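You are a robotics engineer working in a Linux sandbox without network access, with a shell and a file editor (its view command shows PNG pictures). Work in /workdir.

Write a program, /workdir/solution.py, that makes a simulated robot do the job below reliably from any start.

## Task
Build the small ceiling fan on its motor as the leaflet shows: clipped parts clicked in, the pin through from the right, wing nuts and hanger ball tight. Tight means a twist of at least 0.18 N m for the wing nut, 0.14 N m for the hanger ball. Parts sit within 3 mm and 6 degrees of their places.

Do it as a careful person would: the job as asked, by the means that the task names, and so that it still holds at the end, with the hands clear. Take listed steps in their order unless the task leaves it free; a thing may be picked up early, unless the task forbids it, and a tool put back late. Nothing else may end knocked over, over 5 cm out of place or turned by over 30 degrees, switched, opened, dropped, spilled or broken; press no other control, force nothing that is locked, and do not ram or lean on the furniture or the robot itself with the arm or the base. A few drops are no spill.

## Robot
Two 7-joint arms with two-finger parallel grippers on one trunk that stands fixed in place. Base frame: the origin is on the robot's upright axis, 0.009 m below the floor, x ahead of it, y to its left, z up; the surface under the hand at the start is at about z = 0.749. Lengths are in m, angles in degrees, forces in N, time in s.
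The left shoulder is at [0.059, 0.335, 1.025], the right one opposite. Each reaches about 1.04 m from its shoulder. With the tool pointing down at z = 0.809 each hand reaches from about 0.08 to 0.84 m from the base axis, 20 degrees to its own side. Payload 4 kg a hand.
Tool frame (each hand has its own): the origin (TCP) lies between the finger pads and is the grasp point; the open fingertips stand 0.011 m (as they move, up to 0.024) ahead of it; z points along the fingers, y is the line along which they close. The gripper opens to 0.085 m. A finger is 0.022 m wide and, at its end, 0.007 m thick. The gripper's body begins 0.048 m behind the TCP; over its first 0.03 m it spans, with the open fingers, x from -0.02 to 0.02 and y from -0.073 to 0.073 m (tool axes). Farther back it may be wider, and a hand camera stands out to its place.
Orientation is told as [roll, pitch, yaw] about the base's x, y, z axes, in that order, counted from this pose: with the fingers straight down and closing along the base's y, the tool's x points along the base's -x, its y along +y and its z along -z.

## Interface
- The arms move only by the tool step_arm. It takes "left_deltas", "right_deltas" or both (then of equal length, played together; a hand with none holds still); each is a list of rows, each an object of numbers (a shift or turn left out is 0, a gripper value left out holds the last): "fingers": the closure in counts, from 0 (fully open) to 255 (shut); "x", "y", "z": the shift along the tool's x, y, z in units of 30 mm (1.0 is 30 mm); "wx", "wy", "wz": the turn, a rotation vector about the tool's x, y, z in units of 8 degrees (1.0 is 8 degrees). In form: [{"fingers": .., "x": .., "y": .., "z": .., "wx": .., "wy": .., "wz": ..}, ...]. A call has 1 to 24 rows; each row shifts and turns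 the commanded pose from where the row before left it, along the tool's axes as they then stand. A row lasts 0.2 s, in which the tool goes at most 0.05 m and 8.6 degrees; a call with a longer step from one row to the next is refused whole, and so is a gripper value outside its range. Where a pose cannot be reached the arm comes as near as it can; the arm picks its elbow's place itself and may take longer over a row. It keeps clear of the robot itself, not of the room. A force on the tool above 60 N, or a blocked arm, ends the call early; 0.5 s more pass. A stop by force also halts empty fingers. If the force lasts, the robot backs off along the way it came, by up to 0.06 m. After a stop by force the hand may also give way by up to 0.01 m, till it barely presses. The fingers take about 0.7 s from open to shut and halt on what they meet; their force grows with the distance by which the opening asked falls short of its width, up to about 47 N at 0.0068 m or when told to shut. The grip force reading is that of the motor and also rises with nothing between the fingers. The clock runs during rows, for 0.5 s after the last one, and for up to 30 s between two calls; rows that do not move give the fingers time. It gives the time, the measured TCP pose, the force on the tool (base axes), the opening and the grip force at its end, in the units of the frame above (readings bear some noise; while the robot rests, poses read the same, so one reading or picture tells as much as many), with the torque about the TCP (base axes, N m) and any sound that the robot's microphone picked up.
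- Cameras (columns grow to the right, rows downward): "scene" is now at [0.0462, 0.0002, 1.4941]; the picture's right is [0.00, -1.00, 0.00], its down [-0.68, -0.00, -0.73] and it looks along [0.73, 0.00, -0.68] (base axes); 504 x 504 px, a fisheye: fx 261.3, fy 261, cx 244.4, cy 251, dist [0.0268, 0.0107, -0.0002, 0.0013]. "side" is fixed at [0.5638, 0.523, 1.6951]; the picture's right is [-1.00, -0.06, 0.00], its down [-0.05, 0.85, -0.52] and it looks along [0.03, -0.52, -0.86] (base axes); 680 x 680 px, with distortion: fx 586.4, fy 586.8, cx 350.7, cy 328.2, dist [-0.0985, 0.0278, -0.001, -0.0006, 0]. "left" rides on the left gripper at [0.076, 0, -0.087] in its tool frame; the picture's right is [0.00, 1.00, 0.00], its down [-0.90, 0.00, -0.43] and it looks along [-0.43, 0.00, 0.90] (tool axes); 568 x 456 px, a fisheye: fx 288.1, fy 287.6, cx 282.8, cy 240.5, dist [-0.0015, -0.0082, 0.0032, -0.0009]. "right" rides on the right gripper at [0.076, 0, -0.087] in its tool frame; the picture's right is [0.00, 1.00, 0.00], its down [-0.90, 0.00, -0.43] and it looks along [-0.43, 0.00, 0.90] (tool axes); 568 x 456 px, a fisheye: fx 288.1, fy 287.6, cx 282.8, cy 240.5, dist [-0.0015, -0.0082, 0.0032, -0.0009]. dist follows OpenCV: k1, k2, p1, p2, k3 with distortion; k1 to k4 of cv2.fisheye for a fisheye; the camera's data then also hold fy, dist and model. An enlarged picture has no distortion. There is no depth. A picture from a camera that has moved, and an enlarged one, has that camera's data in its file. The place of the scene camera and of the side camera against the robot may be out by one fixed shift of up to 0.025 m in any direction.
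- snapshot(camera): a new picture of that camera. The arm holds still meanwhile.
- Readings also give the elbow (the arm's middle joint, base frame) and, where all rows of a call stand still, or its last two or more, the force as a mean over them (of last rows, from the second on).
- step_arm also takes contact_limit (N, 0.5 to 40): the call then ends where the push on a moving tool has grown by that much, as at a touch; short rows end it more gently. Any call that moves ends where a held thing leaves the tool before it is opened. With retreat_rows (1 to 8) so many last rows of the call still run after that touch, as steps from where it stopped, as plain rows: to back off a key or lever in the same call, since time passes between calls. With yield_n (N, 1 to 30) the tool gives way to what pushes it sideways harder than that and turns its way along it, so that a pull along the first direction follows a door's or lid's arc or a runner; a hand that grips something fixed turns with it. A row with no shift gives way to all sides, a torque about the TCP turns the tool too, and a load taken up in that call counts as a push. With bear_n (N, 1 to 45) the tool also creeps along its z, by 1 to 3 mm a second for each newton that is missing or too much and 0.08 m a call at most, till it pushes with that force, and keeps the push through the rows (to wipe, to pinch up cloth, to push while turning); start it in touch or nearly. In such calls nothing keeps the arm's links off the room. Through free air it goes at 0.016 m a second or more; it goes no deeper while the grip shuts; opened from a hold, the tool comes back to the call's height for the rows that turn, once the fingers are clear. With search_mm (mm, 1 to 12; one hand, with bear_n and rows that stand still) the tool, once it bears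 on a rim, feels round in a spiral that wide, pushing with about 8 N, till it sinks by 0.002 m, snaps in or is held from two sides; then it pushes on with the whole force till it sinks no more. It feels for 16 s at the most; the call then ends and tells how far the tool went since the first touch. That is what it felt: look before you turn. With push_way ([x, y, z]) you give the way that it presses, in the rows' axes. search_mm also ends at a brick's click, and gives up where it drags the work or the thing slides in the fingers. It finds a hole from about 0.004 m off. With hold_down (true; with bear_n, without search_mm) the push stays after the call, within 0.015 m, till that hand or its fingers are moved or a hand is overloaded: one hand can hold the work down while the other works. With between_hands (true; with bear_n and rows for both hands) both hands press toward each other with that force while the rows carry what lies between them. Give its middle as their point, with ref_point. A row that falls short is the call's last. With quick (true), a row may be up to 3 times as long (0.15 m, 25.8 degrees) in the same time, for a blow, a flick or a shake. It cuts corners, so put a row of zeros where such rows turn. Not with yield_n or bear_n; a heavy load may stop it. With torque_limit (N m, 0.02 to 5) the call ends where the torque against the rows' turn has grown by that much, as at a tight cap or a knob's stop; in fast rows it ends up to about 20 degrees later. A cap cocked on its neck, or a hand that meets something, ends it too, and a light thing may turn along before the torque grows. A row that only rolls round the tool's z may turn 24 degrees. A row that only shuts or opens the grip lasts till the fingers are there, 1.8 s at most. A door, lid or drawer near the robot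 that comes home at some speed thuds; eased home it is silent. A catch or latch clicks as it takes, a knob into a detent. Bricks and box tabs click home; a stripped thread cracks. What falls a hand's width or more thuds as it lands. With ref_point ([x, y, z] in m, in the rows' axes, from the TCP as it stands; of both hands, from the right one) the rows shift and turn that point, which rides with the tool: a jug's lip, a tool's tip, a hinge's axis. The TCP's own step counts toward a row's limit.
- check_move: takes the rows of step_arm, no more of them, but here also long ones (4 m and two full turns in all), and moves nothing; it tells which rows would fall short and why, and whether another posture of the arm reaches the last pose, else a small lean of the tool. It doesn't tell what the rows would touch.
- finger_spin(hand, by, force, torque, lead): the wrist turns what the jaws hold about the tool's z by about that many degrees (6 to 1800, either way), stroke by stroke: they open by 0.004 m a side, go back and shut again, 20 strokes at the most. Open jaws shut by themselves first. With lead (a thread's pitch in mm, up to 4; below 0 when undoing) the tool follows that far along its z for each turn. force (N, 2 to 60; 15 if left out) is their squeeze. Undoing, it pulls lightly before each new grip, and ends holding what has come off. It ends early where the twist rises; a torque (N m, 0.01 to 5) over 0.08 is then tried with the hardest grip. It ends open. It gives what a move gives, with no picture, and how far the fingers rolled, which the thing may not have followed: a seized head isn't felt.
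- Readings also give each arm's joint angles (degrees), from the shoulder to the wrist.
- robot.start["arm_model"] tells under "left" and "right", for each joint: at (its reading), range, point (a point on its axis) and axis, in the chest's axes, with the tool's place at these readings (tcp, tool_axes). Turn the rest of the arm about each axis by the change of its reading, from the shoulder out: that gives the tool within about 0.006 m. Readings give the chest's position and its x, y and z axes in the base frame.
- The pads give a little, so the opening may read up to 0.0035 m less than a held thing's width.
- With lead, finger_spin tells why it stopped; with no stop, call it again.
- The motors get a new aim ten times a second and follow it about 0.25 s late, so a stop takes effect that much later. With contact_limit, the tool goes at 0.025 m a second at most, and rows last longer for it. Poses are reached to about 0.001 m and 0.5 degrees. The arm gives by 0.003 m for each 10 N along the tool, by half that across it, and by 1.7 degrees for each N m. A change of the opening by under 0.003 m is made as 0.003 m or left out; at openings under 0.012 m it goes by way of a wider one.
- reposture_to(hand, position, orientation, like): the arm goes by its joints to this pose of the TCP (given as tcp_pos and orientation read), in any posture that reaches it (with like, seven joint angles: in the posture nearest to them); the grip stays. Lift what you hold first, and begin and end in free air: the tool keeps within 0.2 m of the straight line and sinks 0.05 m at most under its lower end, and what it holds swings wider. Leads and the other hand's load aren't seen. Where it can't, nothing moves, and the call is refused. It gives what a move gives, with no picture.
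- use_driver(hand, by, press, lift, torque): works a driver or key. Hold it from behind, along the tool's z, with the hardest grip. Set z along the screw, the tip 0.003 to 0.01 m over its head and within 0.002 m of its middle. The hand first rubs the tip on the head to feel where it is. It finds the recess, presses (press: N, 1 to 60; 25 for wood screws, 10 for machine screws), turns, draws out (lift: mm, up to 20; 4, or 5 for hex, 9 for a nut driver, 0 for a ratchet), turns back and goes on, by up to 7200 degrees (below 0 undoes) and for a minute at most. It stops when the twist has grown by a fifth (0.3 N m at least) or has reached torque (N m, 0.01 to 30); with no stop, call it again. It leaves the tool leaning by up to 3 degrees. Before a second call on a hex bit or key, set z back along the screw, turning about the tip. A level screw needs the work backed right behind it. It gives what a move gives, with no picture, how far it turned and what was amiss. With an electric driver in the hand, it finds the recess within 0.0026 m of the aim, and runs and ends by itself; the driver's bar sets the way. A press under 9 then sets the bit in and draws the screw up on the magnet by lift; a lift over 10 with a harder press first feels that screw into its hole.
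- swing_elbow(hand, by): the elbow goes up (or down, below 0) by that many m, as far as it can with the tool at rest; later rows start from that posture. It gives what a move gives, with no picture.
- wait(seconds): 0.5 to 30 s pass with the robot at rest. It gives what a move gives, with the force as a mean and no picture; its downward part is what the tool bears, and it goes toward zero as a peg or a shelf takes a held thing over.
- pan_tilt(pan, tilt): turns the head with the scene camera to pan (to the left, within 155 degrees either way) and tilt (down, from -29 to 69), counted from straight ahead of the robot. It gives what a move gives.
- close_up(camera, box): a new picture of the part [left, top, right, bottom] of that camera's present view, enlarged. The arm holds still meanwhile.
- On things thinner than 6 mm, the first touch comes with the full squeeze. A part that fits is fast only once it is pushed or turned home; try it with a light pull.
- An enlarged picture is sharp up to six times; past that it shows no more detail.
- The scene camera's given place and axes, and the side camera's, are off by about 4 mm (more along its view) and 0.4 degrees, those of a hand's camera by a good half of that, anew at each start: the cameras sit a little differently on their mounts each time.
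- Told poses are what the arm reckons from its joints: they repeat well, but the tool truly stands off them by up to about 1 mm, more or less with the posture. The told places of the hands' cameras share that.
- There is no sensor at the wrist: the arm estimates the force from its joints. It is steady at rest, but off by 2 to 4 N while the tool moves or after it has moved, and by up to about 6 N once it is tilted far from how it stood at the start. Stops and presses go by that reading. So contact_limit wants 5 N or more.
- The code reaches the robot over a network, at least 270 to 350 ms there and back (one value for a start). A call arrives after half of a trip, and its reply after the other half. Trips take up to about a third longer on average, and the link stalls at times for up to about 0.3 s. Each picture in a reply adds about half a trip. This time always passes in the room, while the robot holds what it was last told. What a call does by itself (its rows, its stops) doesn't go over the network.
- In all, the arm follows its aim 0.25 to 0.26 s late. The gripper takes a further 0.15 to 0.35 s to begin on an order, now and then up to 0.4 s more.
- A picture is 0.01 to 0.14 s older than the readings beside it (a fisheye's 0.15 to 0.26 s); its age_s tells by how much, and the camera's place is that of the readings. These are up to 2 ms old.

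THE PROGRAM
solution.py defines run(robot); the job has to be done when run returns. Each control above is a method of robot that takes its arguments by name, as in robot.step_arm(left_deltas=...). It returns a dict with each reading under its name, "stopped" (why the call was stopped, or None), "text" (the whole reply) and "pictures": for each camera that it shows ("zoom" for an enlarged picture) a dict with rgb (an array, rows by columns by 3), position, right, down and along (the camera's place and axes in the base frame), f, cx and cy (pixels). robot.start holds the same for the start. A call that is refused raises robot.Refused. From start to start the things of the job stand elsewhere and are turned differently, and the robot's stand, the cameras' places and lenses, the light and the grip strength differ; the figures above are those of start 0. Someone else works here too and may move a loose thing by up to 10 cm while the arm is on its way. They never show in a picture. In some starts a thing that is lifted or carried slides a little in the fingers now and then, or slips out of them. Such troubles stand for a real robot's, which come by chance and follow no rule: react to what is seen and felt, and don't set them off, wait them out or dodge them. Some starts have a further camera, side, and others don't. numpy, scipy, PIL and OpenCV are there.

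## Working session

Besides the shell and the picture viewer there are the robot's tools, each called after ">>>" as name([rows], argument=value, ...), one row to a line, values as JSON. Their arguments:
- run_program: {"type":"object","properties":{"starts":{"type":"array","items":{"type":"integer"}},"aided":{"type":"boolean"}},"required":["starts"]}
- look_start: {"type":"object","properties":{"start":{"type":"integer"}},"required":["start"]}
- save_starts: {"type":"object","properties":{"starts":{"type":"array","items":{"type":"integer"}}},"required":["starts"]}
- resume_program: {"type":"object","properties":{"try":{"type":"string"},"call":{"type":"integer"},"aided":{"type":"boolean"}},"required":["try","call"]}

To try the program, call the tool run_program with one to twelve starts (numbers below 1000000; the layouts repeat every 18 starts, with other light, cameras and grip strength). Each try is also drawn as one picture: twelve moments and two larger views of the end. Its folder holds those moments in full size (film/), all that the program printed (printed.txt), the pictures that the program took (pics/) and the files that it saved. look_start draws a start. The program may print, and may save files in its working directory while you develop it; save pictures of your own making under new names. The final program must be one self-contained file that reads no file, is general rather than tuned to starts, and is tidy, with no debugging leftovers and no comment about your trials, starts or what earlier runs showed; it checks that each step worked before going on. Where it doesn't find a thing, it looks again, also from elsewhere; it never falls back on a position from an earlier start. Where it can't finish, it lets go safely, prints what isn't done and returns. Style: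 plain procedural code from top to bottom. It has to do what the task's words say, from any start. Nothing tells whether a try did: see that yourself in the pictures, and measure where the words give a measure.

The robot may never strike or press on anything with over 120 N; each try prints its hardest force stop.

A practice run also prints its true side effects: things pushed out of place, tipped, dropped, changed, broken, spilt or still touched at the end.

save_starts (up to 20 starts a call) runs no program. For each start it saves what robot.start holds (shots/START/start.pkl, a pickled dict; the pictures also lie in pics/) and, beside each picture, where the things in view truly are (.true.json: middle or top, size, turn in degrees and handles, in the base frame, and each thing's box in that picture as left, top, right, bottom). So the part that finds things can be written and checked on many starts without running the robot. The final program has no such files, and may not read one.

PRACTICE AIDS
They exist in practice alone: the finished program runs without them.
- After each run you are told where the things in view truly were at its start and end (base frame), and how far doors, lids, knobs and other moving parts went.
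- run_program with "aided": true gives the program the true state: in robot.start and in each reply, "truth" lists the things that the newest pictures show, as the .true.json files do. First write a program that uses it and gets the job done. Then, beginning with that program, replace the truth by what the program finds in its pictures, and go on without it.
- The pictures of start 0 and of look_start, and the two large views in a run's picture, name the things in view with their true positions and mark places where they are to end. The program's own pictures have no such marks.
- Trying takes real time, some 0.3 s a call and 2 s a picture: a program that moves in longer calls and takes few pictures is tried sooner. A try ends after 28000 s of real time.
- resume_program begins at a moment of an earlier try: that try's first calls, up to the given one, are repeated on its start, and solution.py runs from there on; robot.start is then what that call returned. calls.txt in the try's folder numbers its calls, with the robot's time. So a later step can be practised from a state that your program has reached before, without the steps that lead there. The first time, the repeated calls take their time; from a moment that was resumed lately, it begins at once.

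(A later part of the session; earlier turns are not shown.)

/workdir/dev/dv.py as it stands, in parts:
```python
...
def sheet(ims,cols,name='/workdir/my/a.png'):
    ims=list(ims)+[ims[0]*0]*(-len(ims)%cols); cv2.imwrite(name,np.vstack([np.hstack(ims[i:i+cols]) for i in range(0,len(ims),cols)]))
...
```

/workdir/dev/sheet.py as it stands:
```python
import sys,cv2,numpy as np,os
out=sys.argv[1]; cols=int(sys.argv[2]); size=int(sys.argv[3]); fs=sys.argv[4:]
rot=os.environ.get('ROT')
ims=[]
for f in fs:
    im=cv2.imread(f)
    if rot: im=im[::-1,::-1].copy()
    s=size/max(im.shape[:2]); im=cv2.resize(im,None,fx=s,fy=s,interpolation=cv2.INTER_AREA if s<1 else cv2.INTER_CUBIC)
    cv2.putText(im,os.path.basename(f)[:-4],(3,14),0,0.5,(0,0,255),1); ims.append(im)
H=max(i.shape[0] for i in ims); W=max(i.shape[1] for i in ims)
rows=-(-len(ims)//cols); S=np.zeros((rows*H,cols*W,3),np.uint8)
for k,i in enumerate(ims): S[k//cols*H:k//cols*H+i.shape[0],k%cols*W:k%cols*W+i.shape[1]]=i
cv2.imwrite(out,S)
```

>>> run_program(starts=[0,1,2,3,4,5,6,7,8,9,10,11], aided=true)

```text
start 0: the program ran to its end; ended at 4091 s after 2237 calls; force stops 0; side effects: none; picture: runs/026_start0/film.png
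truly, at the start (base frame, m): small blade middle [0.519, 0.289, 0.768], turned 89.0 degrees; blade clamp middle [0.782, -0.291, 0.766], turned -1.0 degrees; small blade middle [0.864, -0.032, 0.754], turned -87.0 degrees; blade clamp middle [0.786, -0.352, 0.766], turned -1.0 degrees; small blade middle [0.661, 0.242, 0.764], turned 126.0 degrees; blade clamp middle [0.784, -0.409, 0.766], turned -4.0 degrees; small blade middle [0.883, 0.294, 0.754], turned -73.0 degrees; blade clamp middle [0.779, -0.459, 0.766], turned -1.0 degrees; short downrod middle [0.627, -0.293, 0.818], turned -91.0 degrees; clevis pin middle [0.656, -0.385, 0.757], turned 37.0 degrees; yoke cover middle [0.509, -0.262, 0.777], turned 12.0 degrees; ceiling canopy middle [0.473, -0.419, 0.766], turned -6.0 degrees; wing nut middle [0.729, -0.211, 0.756], turned 52.0 degrees; wing nut middle [0.707, -0.309, 0.756], turned -94.0 degrees; wing nut middle [0.705, -0.363, 0.756], turned -72.0 degrees; wing nut middle [0.693, -0.439, 0.756], turned 105.0 degrees
truly, at the end (base frame, m): small blade middle [0.781, 0.056, 0.805], turned 42.0 degrees; blade clamp middle [0.726, -0.112, 0.81], turned -47.0 degrees; small blade middle [0.773, -0.161, 0.805], turned -46.0 degrees; blade clamp middle [0.605, -0.107, 0.81], turned 42.0 degrees; small blade middle [0.563, 0.066, 0.805], turned 131.0 degrees; blade clamp middle [0.73, 0.011, 0.81], turned 42.0 degrees; small blade middle [0.553, -0.153, 0.805], turned -138.0 degrees; blade clamp middle [0.608, 0.014, 0.81], turned 131.0 degrees; short downrod middle [0.667, -0.049, 0.865], turned -93.0 degrees; clevis pin middle [0.667, -0.05, 0.821], turned -91.0 degrees; yoke cover middle [0.667, -0.048, 0.83], turned -85.0 degrees; ceiling canopy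 middle [0.667, -0.049, 0.875], turned 83.0 degrees; wing nut middle [0.726, -0.111, 0.822], turned -168.0 degrees; wing nut middle [0.604, -0.107, 0.822], turned 126.0 degrees; wing nut middle [0.73, 0.01, 0.822], turned 140.0 degrees; wing nut middle [0.608, 0.014, 0.822], turned 18.0 degrees
Setback: the terminal block does not go on.
Setback: the capacitor has slipped out.
Setback: the fingers did not get hold of the blade.
Setback: the fingers did not get hold of the blade.
Setback: the blade is not where it was.
Setback: the fingers did not get hold of the blade.
Setback: the blade has slipped out.
Setback: the fingers did not get hold of the blade.
Setback: the blade is not where it was.
Setback: the clamp has slipped out.
Setback: the wing nut has slipped out.
The fan is built.

start 1: the program ran to its end; ended at 3920 s after 2098 calls; force stops 0; side effects: none; picture: runs/026_start1/film.png
truly, at the start (base frame, m): small blade middle [0.463, 0.28, 0.759], turned -87.0 degrees; blade clamp middle [0.748, -0.272, 0.764], turned -2.0 degrees; small blade middle [0.586, 0.309, 0.765], turned 88.0 degrees; blade clamp middle [0.746, -0.328, 0.764], turned -2.0 degrees; small blade middle [0.676, 0.305, 0.765], turned 88.0 degrees; blade clamp middle [0.743, -0.375, 0.764], turned 3.0 degrees; small blade middle [0.766, 0.301, 0.765], turned 88.0 degrees; blade clamp middle [0.741, -0.44, 0.764], turned -2.0 degrees; short downrod middle [0.593, -0.271, 0.815], turned -92.0 degrees; clevis pin middle [0.631, -0.428, 0.753], turned 165.0 degrees; yoke cover middle [0.436, -0.046, 0.775], turned 134.0 degrees; ceiling canopy middle [0.513, -0.508, 0.764], turned 47.0 degrees; wing nut middle [0.606, -0.153, 0.753], turned -172.0 degrees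; wing nut middle [0.661, -0.219, 0.753], turned 136.0 degrees; wing nut middle [0.802, -0.397, 0.753], turned -84.0 degrees; wing nut middle [0.86, -0.39, 0.753], turned -163.0 degrees
truly, at the end (base frame, m): small blade middle [0.741, -0.142, 0.802], turned -49.0 degrees; blade clamp middle [0.696, -0.09, 0.808], turned -48.0 degrees; small blade middle [0.753, 0.077, 0.802], turned 41.0 degrees; blade clamp middle [0.574, -0.085, 0.808], turned -138.0 degrees; small blade middle [0.534, 0.088, 0.802], turned 131.0 degrees; blade clamp middle [0.579, 0.037, 0.808], turned 132.0 degrees; small blade middle [0.523, -0.132, 0.802], turned -138.0 degrees; blade clamp middle [0.701, 0.031, 0.808], turned 42.0 degrees; short downrod middle [0.637, -0.027, 0.862], turned 88.0 degrees; clevis pin middle [0.637, -0.028, 0.819], turned -91.0 degrees; yoke cover middle [0.638, -0.027, 0.828], turned 101.0 degrees; ceiling canopy middle [0.638, -0.027, 0.873], turned 59.0 degrees; wing nut middle [0.696, -0.09, 0.82], turned -110.0 degrees; wing nut middle [0.574, -0.085, 0.82], turned -26.0 degrees; wing nut middle [0.579, 0.036, 0.82], turned 167.0 degrees; wing nut middle [0.701, 0.031, 0.82], turned -145.0 degrees
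Setback: the terminal block has slipped out.
Setback: the capacitor has moved.
Setback: the capacitor is not where it was.
Setback: the blade has slipped out.
Setback: the clamp does not go on.
Setback: the yoke cover has slipped out.
The fan is built.

start 2: the program ran to its end; ended at 2842 s after 1550 calls; force stops 0; side effects: none; picture: runs/026_start2/film.png
truly, at the start (base frame, m): small blade middle [0.486, 0.409, 0.763], turned 88.0 degrees; blade clamp middle [0.744, -0.178, 0.762], turned -1.0 degrees; small blade middle [0.576, 0.406, 0.763], turned 88.0 degrees; blade clamp middle [0.734, -0.234, 0.762], turned 3.0 degrees; small blade middle [0.619, 0.252, 0.75], turned -2.0 degrees; blade clamp middle [0.735, -0.286, 0.762], turned -2.0 degrees; small blade middle [0.837, 0.4, 0.751], turned 56.0 degrees; blade clamp middle [0.737, -0.354, 0.762], turned -4.0 degrees; short downrod middle [0.584, -0.174, 0.813], turned -92.0 degrees; clevis pin middle [0.64, -0.197, 0.751], turned 74.0 degrees; yoke cover middle [0.477, -0.191, 0.773], turned -74.0 degrees; ceiling canopy middle [0.471, -0.348, 0.762], turned -35.0 degrees; wing nut middle [0.762, 0.041, 0.752], turned -177.0 degrees; wing nut middle [0.666, -0.184, 0.752], turned 146.0 degrees; wing nut middle [0.643, -0.265, 0.752], turned -91.0 degrees; wing nut middle [0.661, -0.383, 0.754], turned 15.0 degrees
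truly, at the end (base frame, m): small blade middle [0.513, -0.033, 0.8], turned -139.0 degrees; blade clamp middle [0.565, 0.012, 0.806], turned -139.0 degrees; small blade middle [0.525, 0.186, 0.8], turned 131.0 degrees; blade clamp middle [0.686, 0.007, 0.806], turned 132.0 degrees; small blade middle [0.742, 0.175, 0.8], turned 43.0 degrees; blade clamp middle [0.57, 0.134, 0.806], turned 132.0 degrees; small blade middle [0.733, -0.043, 0.8], turned -47.0 degrees; blade clamp middle [0.692, 0.129, 0.806], turned 42.0 degrees; short downrod middle [0.629, 0.07, 0.86], turned -94.0 degrees; clevis pin middle [0.628, 0.069, 0.817], turned -93.0 degrees; yoke cover middle [0.628, 0.071, 0.826], turned -64.0 degrees; ceiling canopy middle [0.629, 0.07, 0.871], turned -127.0 degrees; wing nut middle [0.692, 0.129, 0.818], turned -47.0 degrees; wing nut middle [0.687, 0.007, 0.818], turned 12.0 degrees; wing nut middle [0.565, 0.012, 0.818], turned 107.0 degrees; wing nut middle [0.57, 0.134, 0.818], turned 127.0 degrees
Setback: the terminal block is not where it was.
Setback: the wing nut is not yet tight.
The fan is built.

start 3: the program ran to its end; ended at 1062 s after 528 calls; force stops 0; side effects: none; picture: runs/026_start3/film.png
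truly, at the start (base frame, m): small blade middle [0.502, 0.152, 0.759], turned -84.0 degrees; blade clamp middle [0.76, -0.393, 0.765], turned -12.0 degrees; small blade middle [0.632, 0.194, 0.766], turned 84.0 degrees; blade clamp middle [0.753, -0.435, 0.765], turned -4.0 degrees; small blade middle [0.722, 0.185, 0.766], turned 84.0 degrees; blade clamp middle [0.75, -0.5, 0.765], turned -9.0 degrees; small blade middle [0.848, 0.2, 0.76], turned 71.0 degrees; blade clamp middle [0.744, -0.563, 0.765], turned -6.0 degrees; short downrod middle [0.605, -0.385, 0.816], turned -96.0 degrees; clevis pin middle [0.671, -0.44, 0.754], turned 117.0 degrees; yoke cover middle [0.513, -0.405, 0.776], turned -102.0 degrees; ceiling canopy middle [0.466, -0.559, 0.765], turned -127.0 degrees; wing nut middle [0.652, -0.303, 0.754], turned -79.0 degrees; wing nut middle [0.679, -0.422, 0.754], turned -66.0 degrees; wing nut middle [0.663, -0.519, 0.757], turned -4.0 degrees; wing nut middle [0.608, -0.546, 0.754], turned -9.0 degrees
truly, at the end (base frame, m): small blade middle [0.502, 0.152, 0.759], turned -84.0 degrees; blade clamp middle [0.76, -0.393, 0.765], turned -12.0 degrees; small blade middle [0.632, 0.194, 0.766], turned 84.0 degrees; blade clamp middle [0.753, -0.435, 0.765], turned -4.0 degrees; small blade middle [0.722, 0.185, 0.766], turned 84.0 degrees; blade clamp middle [0.75, -0.5, 0.765], turned -9.0 degrees; small blade middle [0.848, 0.2, 0.76], turned 71.0 degrees; blade clamp middle [0.744, -0.563, 0.765], turned -6.0 degrees; short downrod middle [0.605, -0.385, 0.816], turned -96.0 degrees; clevis pin middle [0.671, -0.44, 0.754], turned 117.0 degrees; yoke cover middle [0.513, -0.405, 0.776], turned -102.0 degrees; ceiling canopy middle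 [0.466, -0.559, 0.765], turned -127.0 degrees; wing nut middle [0.652, -0.303, 0.754], turned -79.0 degrees; wing nut middle [0.679, -0.422, 0.754], turned -66.0 degrees; wing nut middle [0.663, -0.519, 0.757], turned -4.0 degrees; wing nut middle [0.608, -0.546, 0.754], turned -9.0 degrees
Setback: the capacitor has moved.
Setback: the capacitor is not where it was.
Setback: the capacitor is not where it was.
Setback: the capacitor is not where it was.
Setback: the capacitor is not where it was.
Not done: capacitor, blade, blade, blade, blade, clamp, clamp, clamp, clamp, wing nut, wing nut, wing nut, wing nut, downrod, pin, yoke cover, canopy, hanger ball.

start 4: the program ran to its end; ended at 3097 s after 1661 calls; force stops 0; side effects: none; picture: runs/026_start4/film.png
truly, at the start (base frame, m): small blade middle [0.437, 0.331, 0.75], turned -88.0 degrees; blade clamp middle [0.764, -0.227, 0.758], turned -8.0 degrees; small blade middle [0.569, 0.347, 0.759], turned 91.0 degrees; blade clamp middle [0.769, -0.275, 0.758], turned 5.0 degrees; small blade middle [0.715, 0.191, 0.749], turned 7.0 degrees; blade clamp middle [0.77, -0.342, 0.758], turned -3.0 degrees; small blade middle [0.661, 0.398, 0.759], turned -94.0 degrees; blade clamp middle [0.768, -0.388, 0.758], turned -4.0 degrees; short downrod middle [0.61, -0.231, 0.809], turned -89.0 degrees; clevis pin middle [0.623, -0.28, 0.753], turned 103.0 degrees; yoke cover middle [0.494, -0.22, 0.769], turned 175.0 degrees; ceiling canopy middle [0.493, -0.383, 0.758], turned -52.0 degrees; wing nut middle [0.644, -0.179, 0.75], turned 17.0 degrees; wing nut middle [0.693, -0.239, 0.75], turned 37.0 degrees; wing nut middle [0.705, -0.367, 0.748], turned 138.0 degrees; wing nut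 middle [0.749, -0.445, 0.748], turned -52.0 degrees
truly, at the end (base frame, m): small blade middle [0.75, 0.123, 0.796], turned 44.0 degrees; blade clamp middle [0.702, -0.047, 0.802], turned -44.0 degrees; small blade middle [0.531, 0.124, 0.796], turned 134.0 degrees; blade clamp middle [0.58, -0.047, 0.802], turned 45.0 degrees; small blade middle [0.53, -0.095, 0.796], turned -136.0 degrees; blade clamp middle [0.579, 0.075, 0.802], turned 134.0 degrees; small blade middle [0.75, -0.094, 0.796], turned -45.0 degrees; blade clamp middle [0.701, 0.076, 0.802], turned 44.0 degrees; short downrod middle [0.64, 0.014, 0.856], turned -91.0 degrees; yoke cover middle [0.64, 0.014, 0.822], turned 171.0 degrees; ceiling canopy middle [0.641, 0.014, 0.867], turned -62.0 degrees; wing nut middle [0.702, -0.046, 0.814], turned 16.0 degrees; wing nut middle [0.58, -0.047, 0.814], turned -5.0 degrees; wing nut middle [0.579, 0.074, 0.814], turned -9.0 degrees; wing nut middle [0.701, 0.075, 0.814], turned 127.0 degrees; motor capacitor middle [0.666, 0.014, 0.805], turned 90.0 degrees
Setback: the yoke cover is not where it was.
Setback: the wing nut is not yet tight.
Setback: the wing nut has slipped out.
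Setback: the hanger ball is not home.
The fan is built.

start 5: the program ran to its end; ended at 3904 s after 2119 calls; force stops 0; side effects: none; picture: runs/026_start5/film.png
truly, at the start (base frame, m): small blade middle [0.514, 0.287, 0.756], turned 89.0 degrees; blade clamp middle [0.78, -0.291, 0.755], turned -1.0 degrees; small blade middle [0.604, 0.286, 0.756], turned 89.0 degrees; blade clamp middle [0.779, -0.352, 0.755], turned 5.0 degrees; small blade middle [0.694, 0.285, 0.756], turned 89.0 degrees; blade clamp middle [0.777, -0.4, 0.755], turned -7.0 degrees; small blade middle [0.822, 0.228, 0.749], turned 112.0 degrees; blade clamp middle [0.778, -0.459, 0.755], turned -1.0 degrees; short downrod middle [0.625, -0.293, 0.806], turned -91.0 degrees; clevis pin middle [0.648, -0.345, 0.748], turned 146.0 degrees; yoke cover middle [0.496, -0.229, 0.766], turned 3.0 degrees; ceiling canopy middle [0.532, -0.361, 0.755], turned 16.0 degrees; wing nut middle [0.71, -0.304, 0.745], turned 167.0 degrees; wing nut middle [0.706, -0.389, 0.745], turned 136.0 degrees; wing nut middle [0.652, -0.484, 0.745], turned -134.0 degrees; wing nut middle [0.887, -0.367, 0.745], turned 31.0 degrees
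truly, at the end (base frame, m): small blade middle [0.777, 0.056, 0.793], turned 42.0 degrees; blade clamp middle [0.723, -0.112, 0.799], turned -46.0 degrees; small blade middle [0.77, -0.161, 0.793], turned -47.0 degrees; blade clamp middle [0.601, -0.109, 0.799], turned -137.0 degrees; small blade middle [0.559, 0.065, 0.793], turned 132.0 degrees; blade clamp middle [0.726, 0.01, 0.799], turned 42.0 degrees; small blade middle [0.55, -0.154, 0.793], turned -138.0 degrees; blade clamp middle [0.604, 0.014, 0.799], turned 132.0 degrees; short downrod middle [0.663, -0.049, 0.853], turned -92.0 degrees; clevis pin middle [0.664, -0.051, 0.81], turned -91.0 degrees; yoke cover middle [0.664, -0.049, 0.819], turned 122.0 degrees; ceiling canopy middle [0.663, -0.049, 0.864], turned 70.0 degrees; wing nut middle [0.601, -0.108, 0.811], turned 124.0 degrees; wing nut middle [0.723, -0.111, 0.811], turned 176.0 degrees; wing nut middle [0.726, 0.01, 0.811], turned 98.0 degrees; wing nut middle [0.604, 0.013, 0.811], turned 0.0 degrees
Setback: the fingers did not get hold of the terminal block.
Setback: the terminal block is not where it was.
Setback: the capacitor does not go on.
Setback: the blade has slipped out.
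Setback: the fingers did not get hold of the clamp.
Setback: the clamp is not where it was.
Setback: the clamp has slipped out.
Setback: the wing nut is not yet tight.
Setback: the wing nut is not yet tight.
Setback: the wing nut is not yet tight.
Setback: the pin has moved.
The fan is built.

start 6: the program ran to its end; ended at 3151 s after 1727 calls; force stops 0; side effects: none; picture: runs/026_start6/film.png
truly, at the start (base frame, m): small blade middle [0.508, 0.301, 0.745], turned -73.0 degrees; blade clamp middle [0.774, -0.216, 0.749], turned -4.0 degrees; small blade middle [0.634, 0.37, 0.751], turned 86.0 degrees; blade clamp middle [0.774, -0.29, 0.749], turned -3.0 degrees; small blade middle [0.724, 0.363, 0.751], turned 86.0 degrees; blade clamp middle [0.766, -0.329, 0.749], turned -8.0 degrees; small blade middle [0.909, 0.395, 0.737], turned 145.0 degrees; blade clamp middle [0.761, -0.384, 0.749], turned -4.0 degrees; short downrod middle [0.619, -0.209, 0.801], turned -94.0 degrees; clevis pin middle [0.709, -0.154, 0.739], turned -109.0 degrees; yoke cover middle [0.487, -0.178, 0.76], turned 105.0 degrees; ceiling canopy middle [0.501, -0.322, 0.749], turned 94.0 degrees; wing nut middle [0.87, -0.21, 0.739], turned -171.0 degrees; wing nut middle [0.816, -0.168, 0.741], turned -6.0 degrees; wing nut middle [0.68, -0.353, 0.739], turned -5.0 degrees; wing nut middle [0.804, -0.444, 0.739], turned -97.0 degrees
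truly, at the end (base frame, m): small blade middle [0.792, 0.132, 0.788], turned 39.0 degrees; blade clamp middle [0.608, -0.023, 0.793], turned 39.0 degrees; small blade middle [0.554, -0.066, 0.788], turned -141.0 degrees; blade clamp middle [0.729, -0.033, 0.793], turned -51.0 degrees; small blade middle [0.574, 0.152, 0.788], turned 129.0 degrees; blade clamp middle [0.617, 0.098, 0.793], turned -50.0 degrees; small blade middle [0.773, -0.085, 0.788], turned -50.0 degrees; blade clamp middle [0.738, 0.089, 0.793], turned 40.0 degrees; short downrod middle [0.673, 0.032, 0.848], turned -94.0 degrees; clevis pin middle [0.699, -0.172, 0.754], turned -8.0 degrees; yoke cover middle [0.501, 0.031, 0.76], turned -33.0 degrees; ceiling canopy middle [0.501, -0.322, 0.749], turned 94.0 degrees; wing nut middle [0.729, -0.033, 0.805], turned 68.0 degrees; wing nut middle [0.738, 0.089, 0.805], turned -77.0 degrees; wing nut middle [0.607, -0.023, 0.805], turned 104.0 degrees; wing nut middle [0.617, 0.098, 0.805], turned -96.0 degrees
Setback: the wing nut is not yet tight.
Setback: the wing nut is not where it was.
Setback: the wing nut is not where it was.
Setback: the wing nut is not yet tight.
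Setback: the arm fell short.
Setback: the pin does not go on.
Setback: the pin is not where it was.
Setback: the pin is not where it was.
Setback: the pin is not where it was.
Not done: pin, yoke cover, canopy, hanger ball.

start 7: the program ran to its end; ended at 1479 s after 838 calls; force stops 0; side effects: none; picture: runs/026_start7/film.png
truly, at the start (base frame, m): small blade middle [0.526, 0.257, 0.768], turned 88.0 degrees; blade clamp middle [0.777, -0.328, 0.766], turned -2.0 degrees; small blade middle [0.678, 0.093, 0.754], turned -3.0 degrees; blade clamp middle [0.775, -0.384, 0.766], turned -2.0 degrees; small blade middle [0.706, 0.25, 0.768], turned 88.0 degrees; blade clamp middle [0.769, -0.443, 0.766], turned -1.0 degrees; small blade middle [0.884, 0.221, 0.754], turned 157.0 degrees; blade clamp middle [0.77, -0.496, 0.766], turned -2.0 degrees; short downrod middle [0.622, -0.326, 0.818], turned -92.0 degrees; clevis pin middle [0.65, -0.464, 0.756], turned 86.0 degrees; yoke cover middle [0.501, -0.308, 0.777], turned 11.0 degrees; ceiling canopy middle [0.547, -0.6, 0.766], turned -153.0 degrees; wing nut middle [0.731, -0.274, 0.756], turned 100.0 degrees; wing nut middle [0.665, -0.299, 0.756], turned -133.0 degrees; wing nut middle [0.688, -0.402, 0.758], turned -12.0 degrees; wing nut middle [0.559, -0.493, 0.756], turned 25.0 degrees
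truly, at the end (base frame, m): small blade middle [0.781, 0.022, 0.805], turned 42.0 degrees; blade clamp middle [0.725, -0.147, 0.81], turned -47.0 degrees; small blade middle [0.562, 0.031, 0.805], turned 133.0 degrees; blade clamp middle [0.603, -0.141, 0.81], turned 43.0 degrees; small blade middle [0.771, -0.197, 0.805], turned -47.0 degrees; blade clamp middle [0.608, -0.02, 0.81], turned -48.0 degrees; small blade middle [0.553, -0.188, 0.805], turned -137.0 degrees; blade clamp middle [0.73, -0.025, 0.81], turned 42.0 degrees; short downrod middle [0.622, -0.326, 0.818], turned -92.0 degrees; clevis pin middle [0.65, -0.464, 0.756], turned 86.0 degrees; yoke cover middle [0.494, -0.086, 0.777], turned 135.0 degrees; ceiling canopy middle [0.547, -0.6, 0.766], turned -153.0 degrees; wing nut middle [0.708, -0.193, 0.756], turned 95.0 degrees; wing nut middle [0.665, -0.299, 0.756], turned -133.0 degrees; wing nut middle [0.688, -0.402, 0.758], turned -12.0 degrees; wing nut middle [0.559, -0.493, 0.756], turned 25.0 degrees
Setback: the wing nut has moved.
Setback: the wing nut is not where it was.
Setback: no grip suits the wing nut.
Setback: no grip suits the wing nut.
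Setback: no grip suits the wing nut.
Not done: wing nut, wing nut, wing nut, wing nut, downrod, pin, yoke cover, canopy, hanger ball.

start 8: the program ran to its end; ended at 1147 s after 687 calls; force stops 0; side effects: none; picture: runs/026_start8/film.png
truly, at the start (base frame, m): small blade middle [0.474, 0.142, 0.759], turned -101.0 degrees; blade clamp middle [0.735, -0.31, 0.762], turned -7.0 degrees; small blade middle [0.666, 0.1, 0.75], turned 0.0 degrees; blade clamp middle [0.728, -0.365, 0.762], turned -7.0 degrees; small blade middle [0.707, 0.271, 0.764], turned 83.0 degrees; blade clamp middle [0.722, -0.421, 0.762], turned -7.0 degrees; small blade middle [0.848, 0.321, 0.751], turned -62.0 degrees; blade clamp middle [0.715, -0.477, 0.762], turned -7.0 degrees; short downrod middle [0.58, -0.297, 0.814], turned -97.0 degrees; clevis pin middle [0.504, -0.23, 0.752], turned -128.0 degrees; yoke cover middle [0.46, -0.346, 0.773], turned 53.0 degrees; ceiling canopy middle [0.447, -0.577, 0.762], turned 93.0 degrees; wing nut middle [0.668, -0.187, 0.754], turned -26.0 degrees; wing nut middle [0.637, -0.326, 0.754], turned 1.0 degrees; wing nut middle [0.788, -0.418, 0.752], turned 59.0 degrees; wing nut middle [0.798, -0.484, 0.752], turned 136.0 degrees
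truly, at the end (base frame, m): small blade middle [0.476, 0.144, 0.759], turned -104.0 degrees; blade clamp middle [0.735, -0.31, 0.762], turned -7.0 degrees; small blade middle [0.548, 0.067, 0.805], turned 127.0 degrees; blade clamp middle [0.728, -0.365, 0.762], turned -7.0 degrees; small blade middle [0.767, 0.037, 0.804], turned 35.0 degrees; blade clamp middle [0.722, -0.421, 0.762], turned -7.0 degrees; small blade middle [0.848, 0.321, 0.751], turned -62.0 degrees; blade clamp middle [0.715, -0.477, 0.762], turned -7.0 degrees; short downrod middle [0.58, -0.297, 0.814], turned -97.0 degrees; clevis pin middle [0.493, -0.046, 0.752], turned -60.0 degrees; yoke cover middle [0.46, -0.346, 0.773], turned 53.0 degrees; ceiling canopy middle [0.447, -0.577, 0.762], turned 93.0 degrees; wing nut middle [0.66, -0.214, 0.754], turned -150.0 degrees; wing nut middle [0.637, -0.326, 0.754], turned 1.0 degrees; wing nut middle [0.788, -0.418, 0.752], turned 59.0 degrees; wing nut middle [0.798, -0.484, 0.752], turned 136.0 degrees
Setback: stopped in row 8 (left hand): the arm was blocked (hand on something outside); the commanded pose is now the measured one.
Setback: stopped in row 8 (left hand): the arm was blocked (hand on something outside); the commanded pose is now the measured one.
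Setback: stopped in row 8 (left hand): the arm was blocked (hand on something outside); the commanded pose is now the measured one.
Setback: stopped in row 7 (left hand): the arm was blocked (hand on something outside); the commanded pose is now the measured one.
Setback: stopped in row 9 (left hand): the arm was blocked (hand on something outside); the commanded pose is now the measured one.
Not done: blade, blade, clamp, clamp, clamp, clamp, wing nut, wing nut, wing nut, wing nut, downrod, pin, yoke cover, canopy, hanger ball.

start 9: the program ran to its end; ended at 1126 s after 626 calls; force stops 0; side effects: none; picture: runs/026_start9/film.png
truly, at the start (base frame, m): small blade middle [0.545, 0.268, 0.766], turned 87.0 degrees; blade clamp middle [0.79, -0.31, 0.764], turned -5.0 degrees; small blade middle [0.635, 0.263, 0.766], turned 87.0 degrees; blade clamp middle [0.785, -0.378, 0.764], turned -4.0 degrees; small blade middle [0.725, 0.258, 0.766], turned 87.0 degrees; blade clamp middle [0.779, -0.429, 0.764], turned 5.0 degrees; small blade middle [0.84, -0.067, 0.752], turned -93.0 degrees; blade clamp middle [0.776, -0.487, 0.764], turned -2.0 degrees; short downrod middle [0.632, -0.317, 0.816], turned -93.0 degrees; clevis pin middle [0.709, -0.328, 0.754], turned 150.0 degrees; yoke cover middle [0.626, -0.23, 0.775], turned -170.0 degrees; ceiling canopy middle [0.576, -0.581, 0.764], turned 118.0 degrees; wing nut middle [0.768, -0.24, 0.754], turned -17.0 degrees; wing nut middle [0.71, -0.37, 0.756], turned -3.0 degrees; wing nut middle [0.702, -0.443, 0.756], turned -7.0 degrees; wing nut middle [0.598, -0.462, 0.756], turned -20.0 degrees
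truly, at the end (base frame, m): small blade middle [0.545, 0.268, 0.766], turned 87.0 degrees; blade clamp middle [0.79, -0.31, 0.764], turned -5.0 degrees; small blade middle [0.635, 0.263, 0.766], turned 87.0 degrees; blade clamp middle [0.785, -0.378, 0.764], turned -4.0 degrees; small blade middle [0.725, 0.258, 0.766], turned 87.0 degrees; blade clamp middle [0.779, -0.429, 0.764], turned 5.0 degrees; small blade middle [0.831, -0.062, 0.752], turned -97.0 degrees; blade clamp middle [0.776, -0.487, 0.764], turned -2.0 degrees; short downrod middle [0.632, -0.317, 0.816], turned -93.0 degrees; clevis pin middle [0.709, -0.328, 0.754], turned 150.0 degrees; yoke cover middle [0.527, -0.065, 0.775], turned -126.0 degrees; ceiling canopy middle [0.576, -0.581, 0.764], turned 118.0 degrees; wing nut middle [0.707, -0.227, 0.756], turned 35.0 degrees; wing nut middle [0.71, -0.37, 0.756], turned -3.0 degrees; wing nut middle [0.702, -0.443, 0.756], turned -7.0 degrees; wing nut middle [0.598, -0.462, 0.756], turned -20.0 degrees
Setback: the terminal block does not go on.
Setback: the fingers did not get hold of the blade.
Setback: no grip suits the blade.
Setback: no grip suits the blade.
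Setback: no grip suits the blade.
Setback: no grip suits the blade.
Not done: blade, blade, blade, blade, clamp, clamp, clamp, clamp, wing nut, wing nut, wing nut, wing nut, downrod, pin, yoke cover, canopy, hanger ball.

start 10: the program ran to its end; ended at 2561 s after 1487 calls; force stops 0; side effects: none; picture: runs/026_start10/film.png
truly, at the start (base frame, m): small blade middle [0.643, -0.187, 0.763], turned 41.0 degrees; blade clamp middle [0.391, -0.772, 0.761], turned -49.0 degrees; small blade middle [0.702, -0.255, 0.763], turned 41.0 degrees; blade clamp middle [0.342, -0.812, 0.761], turned -40.0 degrees; small blade middle [0.761, -0.323, 0.763], turned 41.0 degrees; blade clamp middle [0.303, -0.848, 0.761], turned -56.0 degrees; small blade middle [0.82, -0.391, 0.763], turned 41.0 degrees; blade clamp middle [0.264, -0.882, 0.761], turned -49.0 degrees; short downrod middle [0.285, -0.658, 0.813], turned -139.0 degrees; clevis pin middle [0.262, -0.51, 0.751], turned -111.0 degrees; yoke cover middle [0.188, -0.597, 0.772], turned -140.0 degrees; ceiling canopy middle [0.022, -0.769, 0.761], turned -53.0 degrees; wing nut middle [0.315, -0.706, 0.751], turned 28.0 degrees; wing nut middle [0.454, -0.767, 0.753], turned -60.0 degrees; wing nut middle [0.212, -0.802, 0.753], turned -62.0 degrees; wing nut middle [0.073, -0.84, 0.751], turned -73.0 degrees
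truly, at the end (base frame, m): small blade middle [0.339, -0.51, 0.8], turned 175.0 degrees; blade clamp middle [0.486, -0.61, 0.805], turned -94.0 degrees; small blade middle [0.48, -0.678, 0.8], turned -95.0 degrees; blade clamp middle [0.579, -0.53, 0.805], turned -5.0 degrees; small blade middle [0.507, -0.369, 0.8], turned 84.0 degrees; blade clamp middle [0.407, -0.517, 0.805], turned -5.0 degrees; small blade middle [0.647, -0.537, 0.8], turned -6.0 degrees; blade clamp middle [0.499, -0.438, 0.805], turned -95.0 degrees; short downrod middle [0.492, -0.523, 0.86], turned 42.0 degrees; clevis pin middle [0.408, -0.543, 0.75], turned -25.0 degrees; yoke cover middle [0.188, -0.597, 0.772], turned -140.0 degrees; ceiling canopy middle [0.022, -0.769, 0.761], turned -53.0 degrees; wing nut middle [0.578, -0.53, 0.817], turned -69.0 degrees; wing nut middle [0.486, -0.609, 0.817], turned 124.0 degrees; wing nut middle [0.407, -0.517, 0.817], turned 89.0 degrees; wing nut middle [0.499, -0.438, 0.817], turned -44.0 degrees
Setback: the wing nut has slipped out.
Setback: no grip suits the pin.
Setback: no grip suits the pin.
Setback: no grip suits the pin.
Setback: no grip suits the pin.
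Setback: no grip suits the pin.
Not done: pin, yoke cover, canopy, hanger ball.

start 11: the program ran to its end; ended at 1432 s after 753 calls; force stops 0; side effects: none; picture: runs/026_start11/film.png
truly, at the start (base frame, m): small blade middle [0.533, 0.272, 0.762], turned 88.0 degrees; blade clamp middle [0.79, -0.313, 0.761], turned 2.0 degrees; small blade middle [0.556, 0.125, 0.748], turned -1.0 degrees; blade clamp middle [0.782, -0.37, 0.761], turned -4.0 degrees; small blade middle [0.713, 0.265, 0.762], turned 88.0 degrees; blade clamp middle [0.785, -0.436, 0.761], turned -2.0 degrees; small blade middle [0.849, 0.182, 0.749], turned 73.0 degrees; blade clamp middle [0.782, -0.48, 0.761], turned -2.0 degrees; short downrod middle [0.632, -0.311, 0.812], turned -92.0 degrees; clevis pin middle [0.609, -0.378, 0.756], turned -77.0 degrees; yoke cover middle [0.538, -0.278, 0.772], turned 169.0 degrees; ceiling canopy middle [0.883, -0.5, 0.761], turned -11.0 degrees; wing nut middle [0.766, -0.235, 0.75], turned -163.0 degrees; wing nut middle [0.698, -0.325, 0.75], turned 127.0 degrees; wing nut middle [0.722, -0.443, 0.75], turned 127.0 degrees; wing nut middle [0.662, -0.491, 0.75], turned 172.0 degrees
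truly, at the end (base frame, m): small blade middle [0.533, 0.272, 0.762], turned 88.0 degrees; blade clamp middle [0.79, -0.313, 0.761], turned 2.0 degrees; small blade middle [0.589, 0.096, 0.749], turned -16.0 degrees; blade clamp middle [0.782, -0.37, 0.761], turned -4.0 degrees; small blade middle [0.573, 0.048, 0.798], turned 131.0 degrees; blade clamp middle [0.785, -0.436, 0.761], turned -2.0 degrees; small blade middle [0.562, -0.173, 0.799], turned -137.0 degrees; blade clamp middle [0.782, -0.48, 0.761], turned -2.0 degrees; short downrod middle [0.632, -0.311, 0.812], turned -92.0 degrees; clevis pin middle [0.609, -0.378, 0.756], turned -77.0 degrees; yoke cover middle [0.506, -0.066, 0.772], turned 22.0 degrees; ceiling canopy middle [0.883, -0.5, 0.761], turned -11.0 degrees; wing nut middle [0.544, -0.411, 0.75], turned -167.0 degrees; wing nut middle [0.698, -0.325, 0.75], turned 127.0 degrees; wing nut middle [0.722, -0.443, 0.75], turned 127.0 degrees; wing nut middle [0.662, -0.491, 0.75], turned 172.0 degrees
Setback: the wing nut has slipped out.
Setback: the wing nut has slipped out.
Setback: the blade has slipped out.
Setback: no grip suits the blade.
Setback: no grip suits the blade.
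Setback: no grip suits the blade.
Setback: no grip suits the blade.
Not done: blade, blade, clamp, clamp, clamp, clamp, wing nut, wing nut, wing nut, wing nut, downrod, pin, yoke cover, canopy, hanger ball.
```

```bash
cd /workdir; N=0 ./S 026; du -sh runs; cp solution.py bak/solution_026.py; for s in 0 1 2 4 5; do echo "### $s"; ./L 026_start$s/ | sed -n '/CHECKPOINT lined up hanger/,$p' | grep -v "joints\|gripped" | cut -c1-200; done | head -120
```

```text
## 026_start0 fitted 19 | The fan is built. | 2237 t4091 real time 4937.58 cpu 261.09
## 026_start1 fitted 19 | The fan is built. | 2098 t3920 real time 4894.28 cpu 218.22
## 026_start2 fitted 19 | The fan is built. | 1550 t2842 real time 3796.40 cpu 135.72
## 026_start3 fitted 1 | Not done: capacitor, blade, blade, blade, blade, clamp, clamp, clamp, clamp, wing nut, wing nut, wing nut, wing nut, downrod, pin, yoke cover, canopy, hanger ball. | 528 t1062 real time 937.50 cpu 169.20
## 026_start4 fitted 19 | The fan is built. | 1661 t3097 real time 3951.06 cpu 146.12
## 026_start5 fitted 19 | The fan is built. | 2119 t3904 real time 4850.83 cpu 247.97
## 026_start6 fitted 15 | Not done: pin, yoke cover, canopy, hanger ball. | 1727 t3151 real time 4027.04 cpu 141.26
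## 026_start7 fitted 10 | Not done: wing nut, wing nut, wing nut, wing nut, downrod, pin, yoke cover, canopy, hanger ball. | 838 t1478 real time 1175.40 cpu 119.04
## 026_start8 fitted 4 | Not done: blade, blade, clamp, clamp, clamp, clamp, wing nut, wing nut, wing nut, wing nut, downrod, pin, yoke cover, canopy, hanger ball. | 687 t1147 real time 981.48 cpu 97.08
## 026_start9 fitted 2 | Not done: blade, blade, blade, blade, clamp, clamp, clamp, clamp, wing nut, wing nut, wing nut, wing nut, downrod, pin, yoke cover, canopy, hanger ball. | 626 t1126 real time 965.29 cpu 106.82
## 026_start10 fitted 15 | Not done: pin, yoke cover, canopy, hanger ball. | 1487 t2561 real time 3233.63 cpu 168.92
## 026_start11 fitted 4 | Not done: blade, blade, clamp, clamp, clamp, clamp, wing nut, wing nut, wing nut, wing nut, downrod, pin, yoke cover, canopy, hanger ball. | 753 t1431 real time 1212.93 cpu 179.28
2.8G	runs
### 0
### 1
### 2
### 4
### 5cat: /workdir/runs/026_start0/solution.py/log.txt: Not a directory
cat: /workdir/runs/026_start0/solution.py/printed.txt: Not a directory
cat: /workdir/runs/026_start1/solution.py/log.txt: Not a directory
cat: /workdir/runs/026_start1/solution.py/printed.txt: Not a directory
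cat: /workdir/runs/026_start2/solution.py/log.txt: Not a directory
cat: /workdir/runs/026_start2/solution.py/printed.txt: Not a directory
cat: /workdir/runs/026_start4/solution.py/log.txt: Not a directory
cat: /workdir/runs/026_start4/solution.py/printed.txt: Not a directory
cat: /workdir/runs/026_start5/solution.py/log.txt: Not a directory
cat: /workdir/runs/026_start5/solution.py/printed.txt: Not a directory
```

View /workdir/runs/026_start2/film.png

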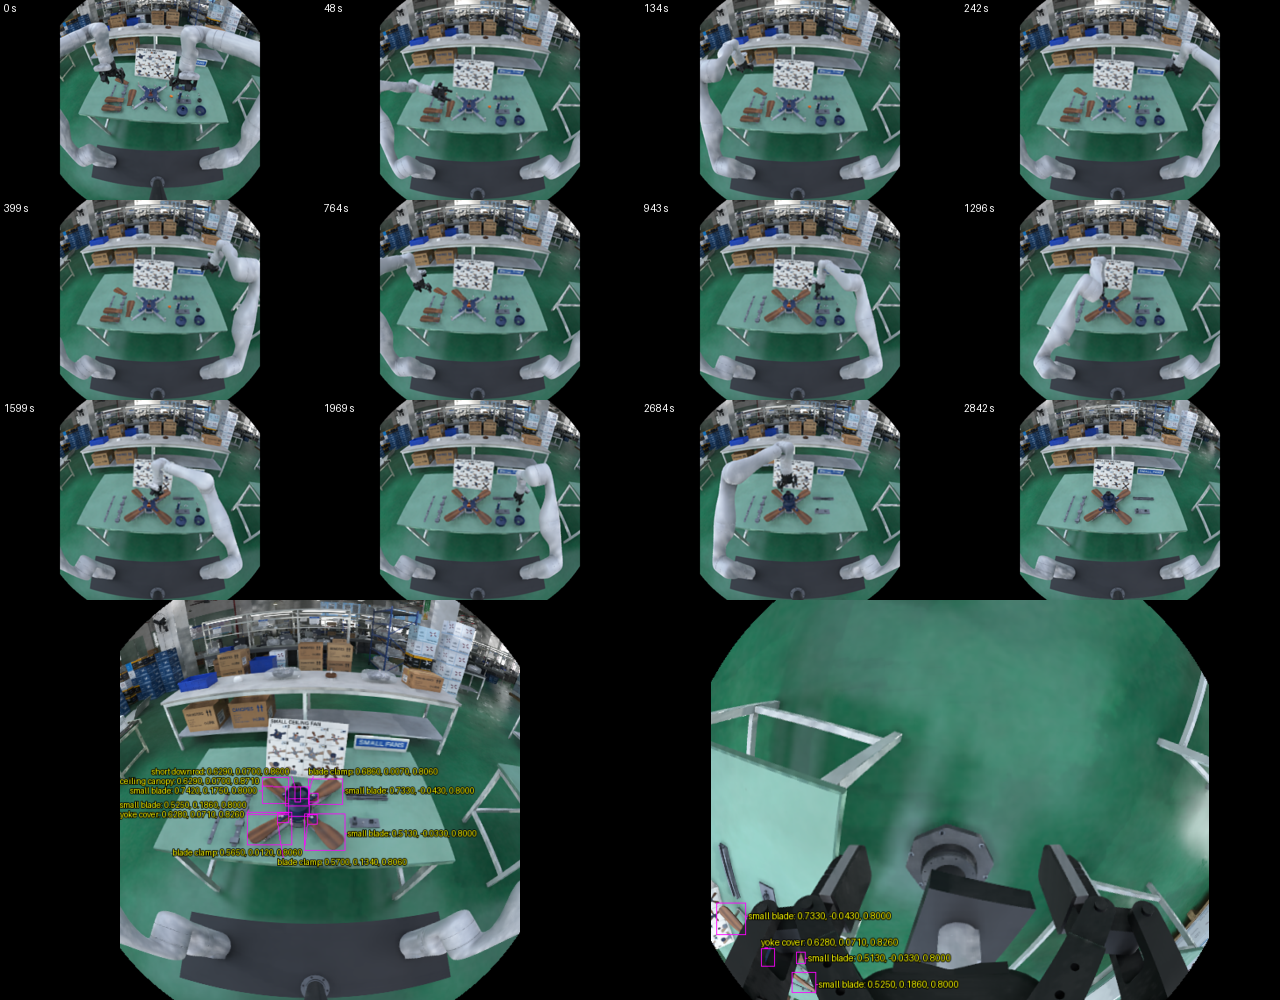

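```bash
cd /workdir; cat > L <<'E'
#!/bin/bash
# L run start [from-call to-call]: log of a try
d=/workdir/runs/${1}_start${2}; cat $d/log.txt | awk -v a=${3:-0} -v b=${4:-99999} '($1+0>=a && $1+0<=b) || $1+0==0' | grep -v "${V:-joints\|CHECKPOINT step}" | sed "s,stopped in row [0-9]* (.* hand): the force on the tool changed.*as far along as the tool got,TOUCH," | sed "s,the torque grew by the amount asked,TORQUE,; s,; the commanded pose is now the measured one,,; s,stopped in row,row,; s, {}$,,; s,  *, ,g; s,\[ ,[,g" | cut -c1-${W:-200}
E
cat > K <<'E'
#!/bin/bash
# K run start cols size patterns... : sheet of kept pictures
d=/workdir/runs/${1}_start${2}; c=$3; s=$4; shift 4; cd $d; python3 /workdir/dev/sheet.py /workdir/my/a.png $c $s $(for p in "$@"; do ls k$p*.jpg; done)
E
for s in 2 4; do echo "### $s"; ./L 026 $s | sed -n '/CHECKPOINT lined up hanger/,$p' | grep -v "gripped" ; done;  for s in 0 1 5; do echo "### $s"; ./L 026 $s | tail -12 | grep -v gripped; done
```

```text
### 2
1464 t2649 == CHECKPOINT lined up hanger ball
1465 t2650 feel None [-0.17 -0.58 -0.56] [-0.4 4.4 -2.1]
1469 t2654 let go hanger ball 0.39 (0.90 0.30) 2.72
1479 t2669 inspect hanger ball True 0.51 0.53 [0.04 -0.19 0.81] low 169.81 tilt 0.09
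1479 t2669 easiest left 0.79 0.00
1486 t2689 feel None [-0.39 0.1 0.08] [2.2 -1.6 -0.8]
1486 t2689 == CHECKPOINT at ball
1488 t2695 stroke 0 120 None [628.5 70.9 946.8] [2.8 -1.6 -0.5] [0.12 0.32 0.06] w40.0
1494 t2710 stroke 1 120 None [628.5 71.2 947.1] [1.4 -1. -0.5] [0.05 0.09 -0.01] w40.0
1498 t2722 stroke 2 120 None [628.6 71.1 947.1] [3.8 -0.7 -0.8] [0.12 0.31 0.04] w40.0
1502 t2736 stroke 3 120 None [628.3 71. 947. ] [2.4 -0.8 -0.8] [-0.02 0.22 0.05] w40.0
1509 t2751 stroke 4 120 None [628.4 70.9 947.3] [3.7 -1.1 0. ] [0.05 0.35 -0.03] w40.0
1513 t2763 stroke 5 120 None [628. 71.6 946.6] [3.1 -1.7 0.1] [-0.01 0.32 0.02] w40.0
1517 t2774 stroke 6 120 None [628. 71.1 947. ] [3.1 -1.2 0.6] [-0.05 0.36 -0.01] w40.0
1523 t2787 stroke 7 120 None [628.3 70.9 947.2] [2.3 -1. -0.3] [0.07 0.22 -0.08] w40.0
1528 t2800 stroke 8 120 None [628.6 70.9 947. ] [0.2 -1.4 -0.2] [0. -0.14 0.29] w40.0
1532 t2808 STOPPED step_arm row 3 (left hand): TORQUE
1532 t2808 stroke 9 5 row 3 (left hand): TORQUE [628.5 71. 947.9] [2.9 -1.4 0.3] [0.16 0.31 0.03] w39.6
1535 t2814 STOPPED step_arm row 3 (left hand): TORQUE
1535 t2814 confirm 10 row 3 (left hand): TORQUE [629. 70.9 948.2] [1.7 0.2 0.7] [-0.09 0.09 0.05] w39.6
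1546 t2831 inspect hanger ball True 0.44 0.46 [0.15 0.56 -2.57] low 163.70 tilt 0.13
1546 t2831 FITTED hanger ball [0.45 -0.4 -2.57] 0.13 failures 0
1550 t2842 real time 3796.40 cpu 135.72
### 4
1564 t2889 == CHECKPOINT lined up hanger ball
1565 t2890 feel None [-0.22 0.11 -0.06] [-1.1 -0.2 -1.9]
1569 t2894 let go hanger ball 0.50 (0.54 0.27) 3.11
1570 t2896 easiest right 0.79 10.00
1573 t2903 feel None [0.27 0.17 0.03] [-1.1 -1. 1.1]
1573 t2903 == CHECKPOINT at ball
1575 t2909 stroke 0 120 None [638.4 14.5 941.9] [-1.4 -0.8 0.6] [0.29 -0.25 0.14] w39.9
1582 t2923 stroke 1 120 None [638.6 14.1 941.7] [-2.4 1.2 -1.8] [-0.23 -0.53 0.11] w39.9
1589 t2938 stroke 2 120 None [639.4 15. 942.1] [-0.1 -0.5 -0.6] [0.12 0.01 0.21] w39.9
1594 t2953 stroke 3 120 None [638.4 14. 942. ] [-2.9 -0.2 -0.5] [-0.02 -0.31 0.26] w39.9
1601 t2968 stroke 4 120 None [639. 14.8 941.6] [-2. 0.4 0. ] [-0.1 -0.46 0.09] w39.9
1608 t2983 stroke 5 120 None [638.5 14.3 942.4] [-1. 0. 1.3] [0.03 -0.32 0.11] w39.9
1612 t2996 stroke 6 120 None [638.3 14.7 942.1] [-0.6 0.6 -0.9] [0.3 -0.26 0.21] w39.9
1617 t3009 stroke 7 120 None [639.3 15. 942. ] [-1.2 0.4 -0.6] [0.05 -0.32 0.16] w39.9
1624 t3025 stroke 8 119 None [638.5 14.4 942.8] [-0.4 0.6 1.6] [-0.04 -0.18 0.29] w39.9
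1631 t3038 STOPPED step_arm row 3 (right hand): TORQUE
1631 t3038 stroke 9 10 row 3 (right hand): TORQUE [641.1 11.3 942. ] [-2.8 -1.4 1. ] [0.01 -0.24 0.08] w39.5
1634 t3043 STOPPED step_arm row 4 (right hand): TORQUE
1634 t3043 confirm 15 row 4 (right hand): TORQUE [640.7 11.3 942.3] [-1. 0.6 -0.2] [-0.03 -0.15 0.13] w39.1
1642 t3056 UNTANGLE
1648 t3070 inspect hanger ball True 0.46 0.48 [-0.28 0.62 -3.09] low 163.11 tilt 0.51
1648 t3070 FAILED advance (hanger ball) the hanger ball is not home
1657 t3085 inspect hanger ball False 0.43 0.46 [0.18 -0.23 0.21] low 163.38 tilt 0.22
1657 t3085 FITTED hanger ball [0.45 0. -2.88] 0.22 failures 1
1661 t3097 real time 3951.06 cpu 146.12
### 0
2210 t4040 stroke 7 120 None [664.3 -47.6 951.8] [-0.8 1.7 0.4] [0.24 0.04 -0.32] w38.7
2216 t4054 stroke 8 120 None [664.2 -47.7 951.1] [0.5 0. -0.4] [0.58 0.05 -0.08] w38.7
2220 t4062 STOPPED step_arm row 3 (right hand): TORQUE
2220 t4062 stroke 9 8 row 3 (right hand): TORQUE [666. -50.6 951.9] [0.8 -1.6 0.7] [0.31 0.32 -0.23] w38.7
2223 t4067 STOPPED step_arm row 4 (right hand): TORQUE
2223 t4067 confirm 13 row 4 (right hand): TORQUE [666. -50.4 952. ] [0.5 -0.4 1.2] [0.15 0.24 -0.27] w39.1
2234 t4083 inspect hanger ball True 0.43 0.45 [-0.34 0.63 -2.33] low 163.84 tilt 0.61
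2234 t4083 FITTED hanger ball [0.63 0.53 -2.33] 0.61 failures 0
2237 t4091 real time 4937.58 cpu 261.09
### 1
2072 t3866 stroke 7 120 None [638.2 -27.4 948. ] [-1.7 -0.9 -1.4] [0.18 -0.35 0.15] w39.5
2076 t3878 stroke 8 120 None [637.8 -27.7 948. ] [-1.1 -1.8 -1.4] [0.05 -0.21 0.06] w39.5
2080 t3887 STOPPED step_arm row 4 (right hand): TORQUE
2080 t3887 stroke 9 23 row 4 (right hand): TORQUE [638.2 -27. 948.8] [-0.8 -0.1 -1.8] [0.07 -0.41 0.2 ] w40.0
2083 t3894 STOPPED step_arm row 7 (right hand): TORQUE
2083 t3894 confirm 36 row 7 (right hand): TORQUE [638.5 -27.1 948.9] [-2. -0.8 -0.8] [0.38 -0.42 0.23] w40.0
2094 t3909 inspect hanger ball True 0.45 0.47 [-0.31 0.65 -1.85] low 164.42 tilt 0.15
2094 t3909 FITTED hanger ball [-0.67 0.24 -1.85] 0.15 failures 0
2098 t3920 real time 4894.28 cpu 218.22
### 5
2093 t3852 stroke 7 120 None [663.1 -47.2 940. ] [0.2 -1.2 2.3] [-0.19 0.06 -0.05] w39.5
2097 t3863 stroke 8 120 None [663.8 -47.5 939.9] [3.1 -3.4 2.3] [0.2 0.32 0.28] w39.5
2101 t3872 STOPPED step_arm row 3 (right hand): TORQUE
2101 t3872 stroke 9 8 row 3 (right hand): TORQUE [662.9 -46.5 940.6] [3.6 2.9 1.1] [-0.1 0.57 -0.21] w40.0
2104 t3877 STOPPED step_arm row 4 (right hand): TORQUE
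2104 t3877 confirm 14 row 4 (right hand): TORQUE [664.1 -47.5 940.7] [3. -0.1 1.7] [0.13 0.39 -0.04] w40.0
2115 t3892 inspect hanger ball True 0.41 0.43 [-1.05 0.56 -1.95] low 164.23 tilt 0.56
2115 t3892 FITTED hanger ball [1.28 -0.26 -1.95] 0.56 failures 0
2119 t3904 real time 4850.83 cpu 247.97
```

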